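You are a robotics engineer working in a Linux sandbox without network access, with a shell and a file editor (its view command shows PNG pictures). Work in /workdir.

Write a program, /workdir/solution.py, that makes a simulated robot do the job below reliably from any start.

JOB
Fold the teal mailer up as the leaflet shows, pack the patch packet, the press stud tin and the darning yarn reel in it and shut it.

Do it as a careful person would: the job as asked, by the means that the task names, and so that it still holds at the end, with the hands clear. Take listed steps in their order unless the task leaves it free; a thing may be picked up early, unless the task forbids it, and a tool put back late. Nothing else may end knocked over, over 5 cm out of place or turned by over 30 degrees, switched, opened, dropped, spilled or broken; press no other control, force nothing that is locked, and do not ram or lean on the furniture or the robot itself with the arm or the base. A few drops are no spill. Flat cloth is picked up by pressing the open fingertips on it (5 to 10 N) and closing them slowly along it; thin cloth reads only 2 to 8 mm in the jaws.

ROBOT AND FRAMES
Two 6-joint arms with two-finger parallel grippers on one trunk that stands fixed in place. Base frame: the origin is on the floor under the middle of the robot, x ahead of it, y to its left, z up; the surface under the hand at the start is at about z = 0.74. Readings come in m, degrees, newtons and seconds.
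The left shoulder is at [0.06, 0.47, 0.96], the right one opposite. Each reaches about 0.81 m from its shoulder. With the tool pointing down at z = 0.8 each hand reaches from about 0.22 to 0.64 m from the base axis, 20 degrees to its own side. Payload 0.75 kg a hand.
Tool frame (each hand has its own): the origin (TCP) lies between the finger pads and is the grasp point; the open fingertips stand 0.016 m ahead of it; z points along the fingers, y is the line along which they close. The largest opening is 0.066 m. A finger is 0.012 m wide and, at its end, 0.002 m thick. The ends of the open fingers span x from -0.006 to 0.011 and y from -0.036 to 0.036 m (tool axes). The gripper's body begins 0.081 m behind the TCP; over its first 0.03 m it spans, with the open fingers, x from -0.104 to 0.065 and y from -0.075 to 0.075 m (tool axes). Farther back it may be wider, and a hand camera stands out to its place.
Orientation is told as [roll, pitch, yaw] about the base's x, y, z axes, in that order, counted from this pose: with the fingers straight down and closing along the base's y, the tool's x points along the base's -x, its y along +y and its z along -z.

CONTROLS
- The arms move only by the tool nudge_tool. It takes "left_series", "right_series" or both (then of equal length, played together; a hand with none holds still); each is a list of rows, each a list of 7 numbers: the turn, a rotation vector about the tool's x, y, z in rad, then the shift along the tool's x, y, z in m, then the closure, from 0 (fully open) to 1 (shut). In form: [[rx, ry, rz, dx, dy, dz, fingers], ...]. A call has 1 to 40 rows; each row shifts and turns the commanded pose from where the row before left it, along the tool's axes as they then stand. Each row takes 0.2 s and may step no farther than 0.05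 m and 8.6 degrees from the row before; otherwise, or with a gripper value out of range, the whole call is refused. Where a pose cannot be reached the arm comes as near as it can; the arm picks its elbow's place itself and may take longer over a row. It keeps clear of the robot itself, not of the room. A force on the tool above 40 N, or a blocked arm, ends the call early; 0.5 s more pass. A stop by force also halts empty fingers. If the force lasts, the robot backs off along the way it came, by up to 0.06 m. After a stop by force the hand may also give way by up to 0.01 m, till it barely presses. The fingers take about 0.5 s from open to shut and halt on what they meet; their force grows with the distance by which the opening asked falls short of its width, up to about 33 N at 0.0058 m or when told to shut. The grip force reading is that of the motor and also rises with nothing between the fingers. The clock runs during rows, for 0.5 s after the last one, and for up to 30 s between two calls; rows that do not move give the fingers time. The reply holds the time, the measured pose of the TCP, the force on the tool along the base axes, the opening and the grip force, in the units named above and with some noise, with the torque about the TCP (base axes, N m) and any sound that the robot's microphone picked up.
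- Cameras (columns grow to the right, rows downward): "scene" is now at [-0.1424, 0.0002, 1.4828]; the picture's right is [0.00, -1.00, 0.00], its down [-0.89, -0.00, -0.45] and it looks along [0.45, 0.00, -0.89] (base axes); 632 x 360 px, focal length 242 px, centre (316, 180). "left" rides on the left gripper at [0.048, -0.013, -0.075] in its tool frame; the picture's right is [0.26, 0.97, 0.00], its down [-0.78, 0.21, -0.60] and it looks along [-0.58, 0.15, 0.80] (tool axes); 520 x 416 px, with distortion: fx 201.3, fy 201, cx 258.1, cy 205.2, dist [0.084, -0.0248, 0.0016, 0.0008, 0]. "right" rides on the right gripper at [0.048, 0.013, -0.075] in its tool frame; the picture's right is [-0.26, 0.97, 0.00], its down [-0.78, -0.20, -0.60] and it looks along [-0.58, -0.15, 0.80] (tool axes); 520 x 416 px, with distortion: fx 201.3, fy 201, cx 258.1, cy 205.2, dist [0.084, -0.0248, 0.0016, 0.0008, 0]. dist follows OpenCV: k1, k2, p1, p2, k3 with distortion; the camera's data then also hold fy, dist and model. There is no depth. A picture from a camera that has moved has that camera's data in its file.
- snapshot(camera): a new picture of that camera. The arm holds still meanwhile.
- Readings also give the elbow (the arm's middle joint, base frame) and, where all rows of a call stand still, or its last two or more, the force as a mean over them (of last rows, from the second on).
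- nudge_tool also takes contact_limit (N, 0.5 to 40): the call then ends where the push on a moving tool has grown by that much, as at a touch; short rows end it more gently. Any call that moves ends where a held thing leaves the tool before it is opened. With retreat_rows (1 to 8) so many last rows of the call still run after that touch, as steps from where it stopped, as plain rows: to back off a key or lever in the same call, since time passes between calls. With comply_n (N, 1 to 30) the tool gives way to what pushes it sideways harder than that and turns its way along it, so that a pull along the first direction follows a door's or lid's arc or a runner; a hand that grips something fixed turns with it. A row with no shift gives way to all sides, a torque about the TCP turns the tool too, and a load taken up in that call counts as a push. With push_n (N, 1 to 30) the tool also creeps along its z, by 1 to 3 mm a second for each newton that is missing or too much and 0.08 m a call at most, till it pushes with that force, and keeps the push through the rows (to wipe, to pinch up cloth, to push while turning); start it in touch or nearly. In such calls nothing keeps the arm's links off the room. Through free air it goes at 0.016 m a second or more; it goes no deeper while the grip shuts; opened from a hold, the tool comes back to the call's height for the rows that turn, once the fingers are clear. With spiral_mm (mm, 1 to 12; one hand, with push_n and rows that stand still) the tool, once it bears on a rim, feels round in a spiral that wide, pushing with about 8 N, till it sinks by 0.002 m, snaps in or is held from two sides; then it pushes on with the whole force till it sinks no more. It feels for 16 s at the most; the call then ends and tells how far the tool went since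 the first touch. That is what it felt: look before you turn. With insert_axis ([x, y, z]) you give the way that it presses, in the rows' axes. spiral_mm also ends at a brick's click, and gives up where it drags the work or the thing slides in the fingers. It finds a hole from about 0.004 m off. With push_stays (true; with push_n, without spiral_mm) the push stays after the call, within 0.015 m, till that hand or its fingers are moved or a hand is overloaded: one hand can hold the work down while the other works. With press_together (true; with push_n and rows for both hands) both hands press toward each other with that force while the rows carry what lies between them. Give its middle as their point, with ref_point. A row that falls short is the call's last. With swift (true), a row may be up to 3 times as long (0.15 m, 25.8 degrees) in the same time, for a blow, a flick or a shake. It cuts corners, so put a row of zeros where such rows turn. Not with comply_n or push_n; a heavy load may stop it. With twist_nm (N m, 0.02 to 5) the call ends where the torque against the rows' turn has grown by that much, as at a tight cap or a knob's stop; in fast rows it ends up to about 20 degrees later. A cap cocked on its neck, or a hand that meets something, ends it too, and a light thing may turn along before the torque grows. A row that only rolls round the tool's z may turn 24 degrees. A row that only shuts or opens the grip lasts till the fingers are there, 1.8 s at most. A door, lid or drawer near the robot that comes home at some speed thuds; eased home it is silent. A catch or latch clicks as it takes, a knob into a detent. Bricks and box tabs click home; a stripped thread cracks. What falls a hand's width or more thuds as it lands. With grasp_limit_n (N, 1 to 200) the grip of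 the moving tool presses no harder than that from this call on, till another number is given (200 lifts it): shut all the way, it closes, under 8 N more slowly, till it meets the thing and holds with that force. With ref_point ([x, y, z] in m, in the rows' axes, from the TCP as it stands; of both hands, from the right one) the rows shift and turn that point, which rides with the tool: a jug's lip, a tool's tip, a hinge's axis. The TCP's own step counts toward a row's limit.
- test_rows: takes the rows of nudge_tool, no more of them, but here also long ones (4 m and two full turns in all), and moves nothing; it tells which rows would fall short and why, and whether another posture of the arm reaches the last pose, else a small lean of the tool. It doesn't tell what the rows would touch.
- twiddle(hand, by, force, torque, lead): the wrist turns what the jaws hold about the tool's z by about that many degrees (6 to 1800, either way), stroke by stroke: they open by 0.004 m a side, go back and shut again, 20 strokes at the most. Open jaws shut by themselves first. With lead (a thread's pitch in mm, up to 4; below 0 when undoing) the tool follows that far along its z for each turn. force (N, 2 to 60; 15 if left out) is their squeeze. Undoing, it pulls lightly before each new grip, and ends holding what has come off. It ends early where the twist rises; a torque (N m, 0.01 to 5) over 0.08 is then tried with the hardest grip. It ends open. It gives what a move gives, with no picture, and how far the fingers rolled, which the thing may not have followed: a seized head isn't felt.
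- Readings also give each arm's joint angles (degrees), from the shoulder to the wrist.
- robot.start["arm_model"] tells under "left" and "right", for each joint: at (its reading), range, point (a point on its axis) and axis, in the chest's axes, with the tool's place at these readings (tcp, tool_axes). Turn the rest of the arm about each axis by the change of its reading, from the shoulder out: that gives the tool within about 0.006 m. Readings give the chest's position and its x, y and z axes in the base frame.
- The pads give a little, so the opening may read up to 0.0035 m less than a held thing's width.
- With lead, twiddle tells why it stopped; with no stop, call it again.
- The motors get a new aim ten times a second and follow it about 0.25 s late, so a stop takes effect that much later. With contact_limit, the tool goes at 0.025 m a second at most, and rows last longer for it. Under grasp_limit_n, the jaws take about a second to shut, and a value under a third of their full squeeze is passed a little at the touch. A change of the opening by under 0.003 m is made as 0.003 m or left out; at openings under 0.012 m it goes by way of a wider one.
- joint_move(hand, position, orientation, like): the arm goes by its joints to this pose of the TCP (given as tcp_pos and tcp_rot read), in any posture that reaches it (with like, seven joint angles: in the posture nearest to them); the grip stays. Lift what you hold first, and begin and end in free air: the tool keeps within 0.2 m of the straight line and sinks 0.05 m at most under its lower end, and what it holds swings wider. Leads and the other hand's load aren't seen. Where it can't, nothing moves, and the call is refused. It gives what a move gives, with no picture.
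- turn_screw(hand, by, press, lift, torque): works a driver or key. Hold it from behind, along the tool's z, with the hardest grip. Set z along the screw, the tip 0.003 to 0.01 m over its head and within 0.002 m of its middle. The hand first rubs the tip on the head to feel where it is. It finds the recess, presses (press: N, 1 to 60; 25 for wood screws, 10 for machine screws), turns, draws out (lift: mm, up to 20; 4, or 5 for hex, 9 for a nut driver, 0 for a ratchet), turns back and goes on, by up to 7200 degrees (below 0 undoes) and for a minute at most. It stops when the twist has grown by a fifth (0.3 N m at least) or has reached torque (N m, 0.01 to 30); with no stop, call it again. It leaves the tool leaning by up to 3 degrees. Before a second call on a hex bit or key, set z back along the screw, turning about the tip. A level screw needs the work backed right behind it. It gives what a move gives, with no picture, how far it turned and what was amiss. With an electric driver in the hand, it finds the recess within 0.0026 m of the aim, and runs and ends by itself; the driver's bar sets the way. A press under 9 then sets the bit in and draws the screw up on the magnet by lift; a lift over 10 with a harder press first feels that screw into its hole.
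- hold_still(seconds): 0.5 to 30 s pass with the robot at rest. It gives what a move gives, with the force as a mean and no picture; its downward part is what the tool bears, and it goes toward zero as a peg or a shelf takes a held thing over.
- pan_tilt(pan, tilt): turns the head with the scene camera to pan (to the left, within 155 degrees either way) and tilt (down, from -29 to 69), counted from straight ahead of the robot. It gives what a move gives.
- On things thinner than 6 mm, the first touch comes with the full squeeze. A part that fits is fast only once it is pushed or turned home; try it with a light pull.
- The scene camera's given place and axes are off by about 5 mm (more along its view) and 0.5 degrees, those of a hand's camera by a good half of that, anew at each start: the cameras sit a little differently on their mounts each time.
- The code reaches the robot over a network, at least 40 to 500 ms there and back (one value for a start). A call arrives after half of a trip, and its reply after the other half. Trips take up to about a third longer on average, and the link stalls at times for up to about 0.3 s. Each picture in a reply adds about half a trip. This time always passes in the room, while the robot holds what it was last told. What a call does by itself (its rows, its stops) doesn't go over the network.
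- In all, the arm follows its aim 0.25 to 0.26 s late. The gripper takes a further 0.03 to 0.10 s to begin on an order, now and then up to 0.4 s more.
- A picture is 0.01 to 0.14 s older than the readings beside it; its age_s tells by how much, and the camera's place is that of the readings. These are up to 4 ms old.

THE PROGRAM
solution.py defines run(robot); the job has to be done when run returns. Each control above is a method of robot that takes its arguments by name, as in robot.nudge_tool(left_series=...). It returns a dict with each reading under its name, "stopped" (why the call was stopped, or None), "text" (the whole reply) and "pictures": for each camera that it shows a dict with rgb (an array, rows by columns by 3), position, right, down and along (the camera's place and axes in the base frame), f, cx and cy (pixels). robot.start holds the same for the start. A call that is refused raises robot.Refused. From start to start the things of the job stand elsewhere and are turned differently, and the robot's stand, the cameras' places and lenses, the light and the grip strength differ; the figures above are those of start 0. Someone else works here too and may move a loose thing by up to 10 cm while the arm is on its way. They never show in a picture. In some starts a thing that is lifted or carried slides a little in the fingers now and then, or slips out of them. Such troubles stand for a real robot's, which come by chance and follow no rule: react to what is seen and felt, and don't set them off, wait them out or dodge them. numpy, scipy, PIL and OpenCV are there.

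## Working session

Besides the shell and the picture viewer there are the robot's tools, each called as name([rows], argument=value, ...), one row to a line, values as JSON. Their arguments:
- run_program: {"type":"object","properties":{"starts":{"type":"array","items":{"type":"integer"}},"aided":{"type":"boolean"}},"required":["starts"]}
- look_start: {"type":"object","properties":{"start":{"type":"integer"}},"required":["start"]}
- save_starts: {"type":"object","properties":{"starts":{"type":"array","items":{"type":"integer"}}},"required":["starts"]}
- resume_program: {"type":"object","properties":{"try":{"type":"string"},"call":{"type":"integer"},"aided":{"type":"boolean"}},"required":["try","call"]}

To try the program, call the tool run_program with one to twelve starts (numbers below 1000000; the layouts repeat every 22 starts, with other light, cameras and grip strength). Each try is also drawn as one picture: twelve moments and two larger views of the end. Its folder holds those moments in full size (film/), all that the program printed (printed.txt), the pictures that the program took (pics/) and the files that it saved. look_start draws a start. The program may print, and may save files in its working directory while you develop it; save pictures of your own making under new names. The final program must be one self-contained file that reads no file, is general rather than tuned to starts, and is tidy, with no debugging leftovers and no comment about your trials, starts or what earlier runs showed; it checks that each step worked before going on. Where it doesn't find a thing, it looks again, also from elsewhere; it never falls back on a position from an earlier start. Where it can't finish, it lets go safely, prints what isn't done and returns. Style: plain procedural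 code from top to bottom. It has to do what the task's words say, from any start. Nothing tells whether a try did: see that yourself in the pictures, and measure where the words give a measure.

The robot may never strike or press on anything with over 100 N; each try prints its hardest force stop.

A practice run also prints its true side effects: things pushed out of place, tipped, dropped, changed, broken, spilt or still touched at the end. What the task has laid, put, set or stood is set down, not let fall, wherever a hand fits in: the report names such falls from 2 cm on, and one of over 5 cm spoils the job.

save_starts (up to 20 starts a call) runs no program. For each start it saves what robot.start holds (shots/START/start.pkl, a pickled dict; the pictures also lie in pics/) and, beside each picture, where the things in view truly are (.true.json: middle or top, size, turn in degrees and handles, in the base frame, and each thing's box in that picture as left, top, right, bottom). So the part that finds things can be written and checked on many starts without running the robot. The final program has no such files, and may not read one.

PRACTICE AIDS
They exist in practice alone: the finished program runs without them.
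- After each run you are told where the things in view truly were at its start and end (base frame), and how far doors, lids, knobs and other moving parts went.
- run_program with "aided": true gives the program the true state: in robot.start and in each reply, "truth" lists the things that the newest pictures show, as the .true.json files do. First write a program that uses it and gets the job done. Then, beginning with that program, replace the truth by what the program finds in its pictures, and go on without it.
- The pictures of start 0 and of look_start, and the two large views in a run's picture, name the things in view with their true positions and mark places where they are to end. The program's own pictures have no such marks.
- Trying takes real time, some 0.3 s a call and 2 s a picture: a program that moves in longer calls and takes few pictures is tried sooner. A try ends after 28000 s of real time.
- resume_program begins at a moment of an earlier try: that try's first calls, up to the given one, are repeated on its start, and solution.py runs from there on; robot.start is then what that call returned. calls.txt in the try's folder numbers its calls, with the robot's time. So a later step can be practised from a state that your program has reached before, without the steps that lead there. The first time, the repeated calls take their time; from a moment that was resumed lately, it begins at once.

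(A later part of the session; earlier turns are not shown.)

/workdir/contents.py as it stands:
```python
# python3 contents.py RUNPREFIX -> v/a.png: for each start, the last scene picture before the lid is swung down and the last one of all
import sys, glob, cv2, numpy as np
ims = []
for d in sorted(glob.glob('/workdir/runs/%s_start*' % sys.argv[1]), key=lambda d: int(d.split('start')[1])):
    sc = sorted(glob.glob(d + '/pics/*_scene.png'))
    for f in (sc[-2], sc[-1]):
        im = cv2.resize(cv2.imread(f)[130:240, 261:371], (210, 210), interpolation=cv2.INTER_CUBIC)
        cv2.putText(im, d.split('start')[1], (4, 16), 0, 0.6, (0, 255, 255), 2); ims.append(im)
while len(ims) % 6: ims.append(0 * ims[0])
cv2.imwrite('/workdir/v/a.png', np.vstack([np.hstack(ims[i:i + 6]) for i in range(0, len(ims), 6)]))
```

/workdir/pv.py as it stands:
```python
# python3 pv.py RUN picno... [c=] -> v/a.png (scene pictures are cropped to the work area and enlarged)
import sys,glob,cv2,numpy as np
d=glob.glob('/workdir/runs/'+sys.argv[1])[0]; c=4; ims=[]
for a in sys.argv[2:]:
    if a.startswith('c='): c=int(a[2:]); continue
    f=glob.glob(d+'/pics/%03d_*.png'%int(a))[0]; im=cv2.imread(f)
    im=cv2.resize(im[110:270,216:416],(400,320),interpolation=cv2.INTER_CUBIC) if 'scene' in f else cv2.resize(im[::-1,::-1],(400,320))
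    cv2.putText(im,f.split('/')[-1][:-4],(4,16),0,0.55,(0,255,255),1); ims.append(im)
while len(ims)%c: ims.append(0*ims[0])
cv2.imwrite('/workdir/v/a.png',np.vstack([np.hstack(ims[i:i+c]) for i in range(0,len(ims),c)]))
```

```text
truly, parts that move: teal mailer left outer wall turns from 90 (shut) to 0 (open) degrees: -0 at the start, -1.3 to 90.3 on the way, 89.5 at the end; teal mailer left wall top turns from 90 (shut) to 0 (open) degrees: 0 at the start, 0 to 98.8 on the way, 89.7 at the end; teal mailer left inner wall turns from 90 (shut) to 0 (open) degrees: 0 at the start, 0 to 110 on the way, 89.5 at the end; teal mailer left front ear turns from 90 (shut) to 0 (open) degrees: -0 at the start, -0 to 161.7 on the way, 89.5 at the end; teal mailer left back ear turns from 90 (shut) to 0 (open) degrees: 0 at the start, -33.9 to 163.2 on the way, 89.5 at the end; teal mailer front wall turns from 90 (shut) to 0 (open) degrees: 0 at the start, -3.8 to 90.9 on the way, 89.3 at the end; teal mailer back wall turns from 90 (shut) to 0 (open) degrees: -0 at the start, -0.6 to 146.5 on the way, 91.1 at the end; teal mailer left lid wing turns from 90 (shut) to 0 (open) degrees: 0 at the start, 0 to 164.5 on the way, 95.5 at the end
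The mailer is folded, packed and shut.

start 113: the program ran to its end; ended at 627 s after 351 calls; force stops 0; side effects: none; picture: runs/070_start113/film.png
truly, at the start (base frame, m): teal mailer middle [0.329, -0.014, 0.741], turned -96.0 degrees; patch packet middle [0.472, 0.223, 0.749], turned -27.0 degrees; teal mailer inside top [0.333, -0.014, 0.743], turned -96.0 degrees; press stud tin middle [0.417, -0.222, 0.75], turned -58.0 degrees; darning yarn reel middle [0.59, -0.176, 0.755], turned -101.0 degrees; teal mailer right wall top middle [0.312, -0.168, 0.741], turned to 0.0 degrees (shut 90.0, open 0.0); teal mailer right outer wall middle [0.316, -0.135, 0.741], turned to -0.0 degrees (shut 90.0, open 0.0); teal mailer right inner wall middle [0.309, -0.199, 0.741], turned to 0.0 degrees (shut 90.0, open 0.0); teal mailer left outer wall middle [0.343, 0.108, 0.741], turned to -0.0 degrees (shut 90.0, open 0.0); teal mailer left wall top middle [0.346, 0.14, 0.741], turned to 0.0 degrees (shut 90.0, open 0.0); teal mailer right front ear middle [0.236, -0.117, 0.741], turned to -0.0 degrees (shut 90.0, open 0.0); teal mailer right back ear middle [0.398, -0.136, 0.741], turned to 0.0 degrees (shut 90.0, open 0.0); teal mailer left inner wall middle [0.35, 0.172, 0.741], turned to 0.0 degrees (shut 90.0, open 0.0); teal mailer left front ear middle [0.261, 0.108, 0.741], turned to -0.0 degrees (shut 90.0, open 0.0); teal mailer left back ear middle [0.423, 0.09, 0.741], turned to 0.0 degrees (shut 90.0, open 0.0); teal mailer front wall middle [0.247, -0.004, 0.741], turned to -0.0 degrees (shut 90.0, open 0.0)
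truly, at the end (base frame, m): teal mailer left wall top middle [0.379, 0.096, 0.799], turned to 92.6 degrees (shut 90.0, open 0.0); teal mailer left outer wall middle [0.379, 0.099, 0.771], turned to 89.5 degrees (shut 90.0, open 0.0); teal mailer right wall top middle [0.37, -0.085, 0.8], turned to 86.9 degrees (shut 90.0, open 0.0); teal mailer left inner wall middle [0.378, 0.092, 0.771], turned to 86.7 degrees (shut 90.0, open 0.0); teal mailer left lid wing middle [0.379, 0.085, 0.776], turned to 95.4 degrees (shut 90.0, open 0.0); teal mailer right outer wall middle [0.37, -0.088, 0.771], turned to 89.5 degrees (shut 90.0, open 0.0); teal mailer right inner wall middle [0.37, -0.081, 0.771], turned to 92.3 degrees (shut 90.0, open 0.0); teal mailer right lid wing middle [0.371, -0.076, 0.776], turned to 92.4 degrees (shut 90.0, open 0.0); teal mailer lid middle [0.375, 0.005, 0.797], turned to 91.5 degrees (shut 90.0, open 0.0); teal mailer back wall middle [0.428, 0.003, 0.771], turned to 91.1 degrees (shut 90.0, open 0.0); teal mailer tuck flap middle [0.323, 0.008, 0.769], turned to 88.1 degrees (shut 90.0, open 0.0); teal mailer front wall middle [0.32, 0.008, 0.77], turned to 89.3 degrees (shut 90.0, open 0.0); mailer leaflet middle [0.768, 0.044, 0.873], turned -92.0 degrees
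truly, parts that move: teal mailer right wall top turns from 90 (shut) to 0 (open) degrees: 0 at the start, 0 to 98.6 on the way, 86.9 at the end; teal mailer right outer wall turns from 90 (shut) to 0 (open) degrees: -0 at the start, -1.2 to 90.3 on the way, 89.5 at the end; teal mailer right inner wall turns from 90 (shut) to 0 (open) degrees: 0 at the start, 0 to 106 on the way, 92.3 at the end; teal mailer left outer wall turns from 90 (shut) to 0 (open) degrees: -0 at the start, -1.2 to 90.2 on the way, 89.5 at the end; teal mailer left wall top turns from 90 (shut) to 0 (open) degrees: 0 at the start, 0 to 98.6 on the way, 92.6 at the end; teal mailer right front ear turns from 90 (shut) to 0 (open) degrees: -0 at the start, -1.6 to 161.9 on the way, 89.5 at the end; teal mailer right back ear turns from 90 (shut) to 0 (open) degrees: 0 at the start, -13.2 to 163.1 on the way, 89.5 at the end; teal mailer left inner wall turns from 90 (shut) to 0 (open) degrees: 0 at the start, 0 to 107.7 on the way, 86.7 at the end
The mailer is folded, packed and shut.
```

```bash
cd /workdir; python3 contents.py 070 && cp v/a.png v/b.png; for r in 070_start84 070_start80 069_start71; do echo $r; ls runs/$r/pics | grep png | sed 's/.png//; s/_scene/s/; s/_left/L/; s/_right/R/' | tr '\n' ' ' | cut -c110-900; echo; grep -n joint_move runs/$r/calls.txt | tr '\n' ';'; echo; done
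```

```text
070_start84
 054s 055s 056s 057s 058s 060L 071s 073s 074L 075R 080s 081L 082R 084s 085L 086R 088s 094s 095L 097s 098L 101s 102L 108s 109R 112s 113R 132s 133L 134R 137s 138L 140s 145s 147s 148L 150s 154s 156s 157L 159s 160L 163s 164L 169s 173s 175s 176R 178s 182s 184s 185R 187s 190s 200s 201R 204s 205R 207s 208R 211s 212R 216s 226s 227L 230s 231L 235s 238s 239s 240s 242L 244s 246L 253s 254L 259s 260s 261s 262s 264R 281s 282s 283s 285R 289s 290R 295s 296s 297s 298s 300R 305s 306R 311s 312s 314s 315L 316R 319s 320L 321R 330s 331L 332R 333s 337s 338L 339R 341s 342L 343R 344s 347s 348L 352s 353L 360s 361L 362R 363s 379s 380L 381R 

1:1 0.8 s joint_move;2:2 1.6 s joint_move;244:244 409.5 s joint_move;246:246 416.5 s joint_move;251:251 422.6 s joint_move;
070_start80
 057s 058s 059s 060s 061s 063L 074s 076s 077L 078R 084s 085L 086R 088s 089L 090R 092s 098s 099L 101s 102L 105s 106L 111s 112R 114s 115R 118s 119R 139s 140L 141R 144s 145L 147s 151s 153s 154L 156s 160s 162s 163L 165s 166L 169s 170L 175s 179s 181s 182R 185s 189s 191s 192R 198s 199L 200R 202s 206s 208s 209R 212s 215s 225s 226R 229s 230R 232s 233R 236s 237R 241s 251s 252L 255s 256L 259s 262s 263s 264s 266L 271s 272L 277s 278s 279s 280s 282R 287s 288R 293s 294s 295s 296s 298R 304s 305R 310s 311s 313s 314L 315R 318s 319L 320R 329s 330L 331R 332s 336s 337L 338R 340s 341L 342R 343s 346s 347L 351s 352L 359s 360L 361R 362s 378s 379L 380R 

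1:1 0.9 s joint_move;2:2 1.9 s joint_move;171:171 304.0 s joint_move;
069_start71
 057s 058s 059s 060s 061s 063R 073s 075s 076L 077R 083s 084L 085R 087s 088L 089R 091s 098s 099L 101s 102L 105s 106L 111s 112R 114s 115R 118s 119R 138s 139L 140R 143s 144L 147s 151s 153s 154L 156s 160s 162s 163L 169s 170L 171R 173s 177s 179s 180L 182s 183L 186s 187L 191s 195s 197s 198R 200s 204s 206s 207R 209s 212s 222s 223R 226s 227R 229s 230R 233s 234R 238s 248s 249L 252s 253L 256s 259s 260s 261s 263L 268s 269L 274s 275s 276s 277s 279R 283s 284R 289s 290s 291s 292s 294R 299s 300R 305s 306s 308s 309L 310R 313s 314L 315R 324s 325L 326R 327s 331s 332L 333R 335s 336L 337R 338s 341s 342L 346s 347L 354s 355L 356R 357s 373s 374L 375R 

1:1 0.9 s joint_move;2:2 1.9 s joint_move;142:142 258.7 s joint_move;
```

View /workdir/v/b.png

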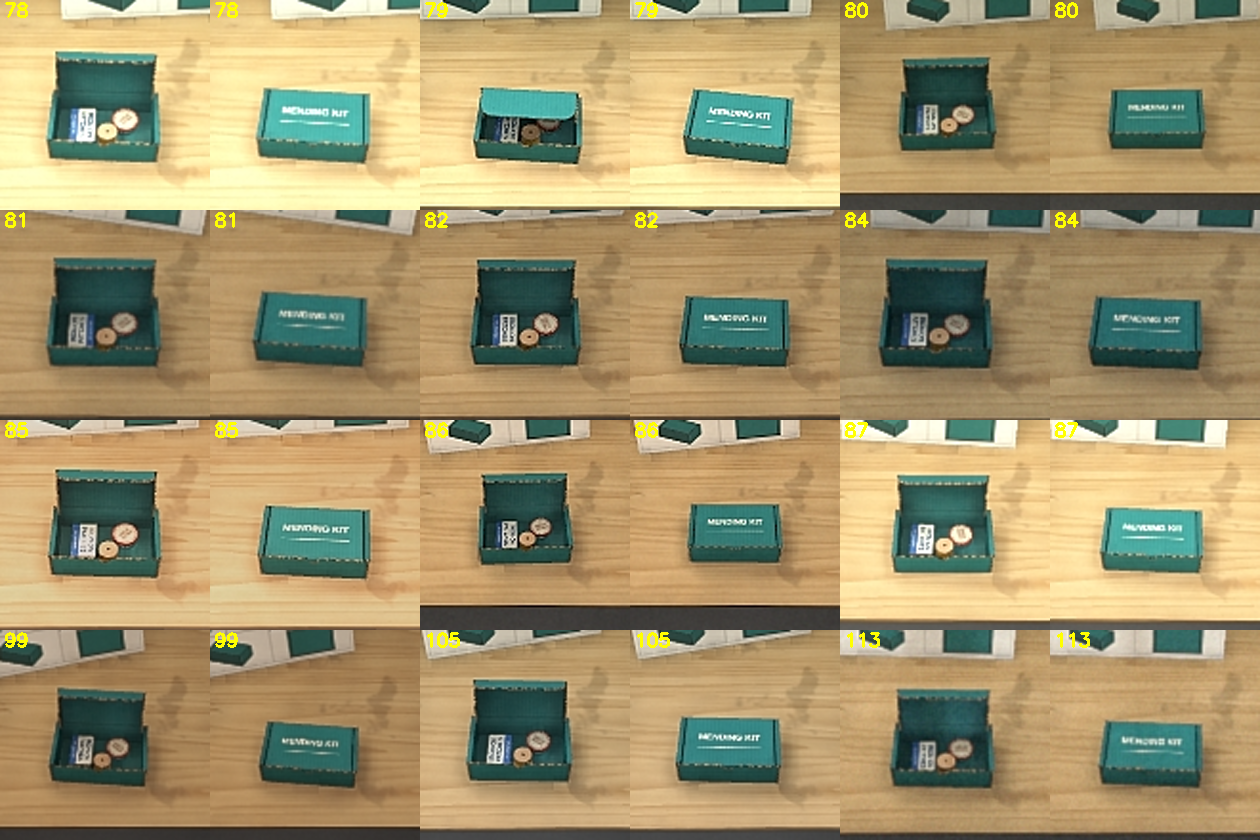

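```bash
cd /workdir && python3 pv.py 070_start84 262 264 283 285 && cp v/a.png /tmp/p1.png && python3 pv.py 070_start80 191 192 198 200 && cp v/a.png /tmp/p2.png && python3 pv.py 069_start71 162 163 169 170 && python3 -c "
import cv2, numpy as np
cv2.imwrite('/workdir/v/b.png', np.vstack([cv2.imread(f) for f in ('/tmp/p1.png','/tmp/p2.png','/workdir/v/a.png')]))" && cmp solution.py final_069.py && cmp solution.py runs/070_start113/solution.py && echo "solution.py is the tested file"
```

```text
solution.py is the tested file
```

View /workdir/v/b.png

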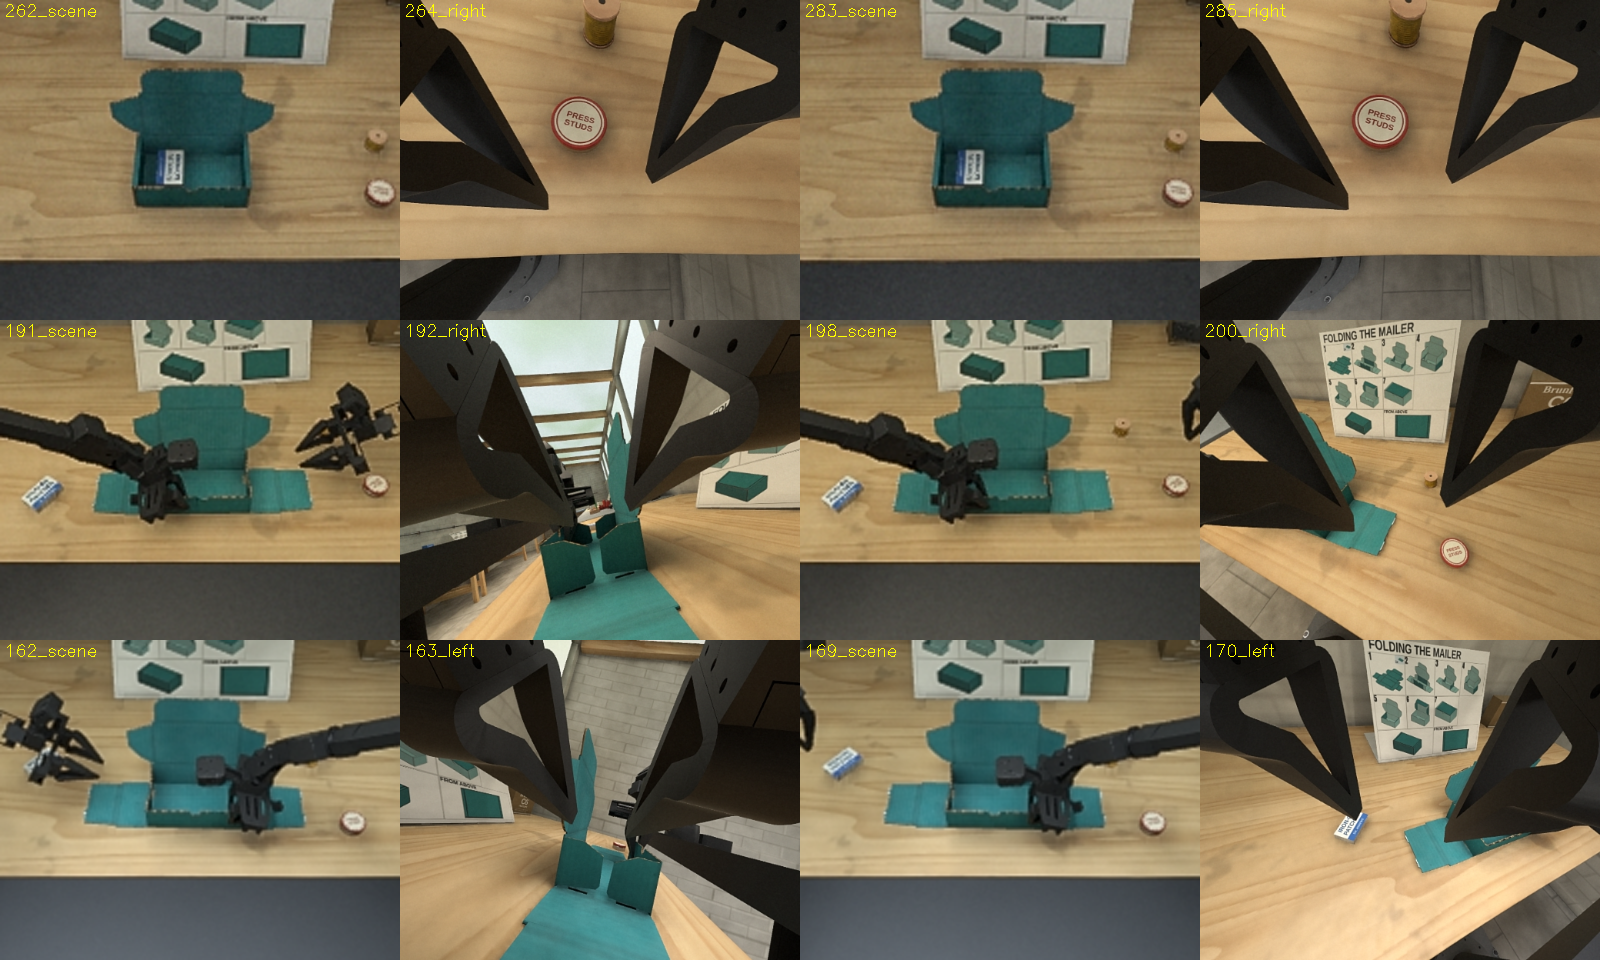

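```bash
cd /workdir && cmp solution.py final_069.py && echo identical && python3 -m py_compile solution.py && echo compiles && wc -l solution.py && grep -nE "open\(|pickle|truth|imread|imwrite|np\.load|np\.save" solution.py | head
```

```text
identical
compiles
1564 solution.py
```

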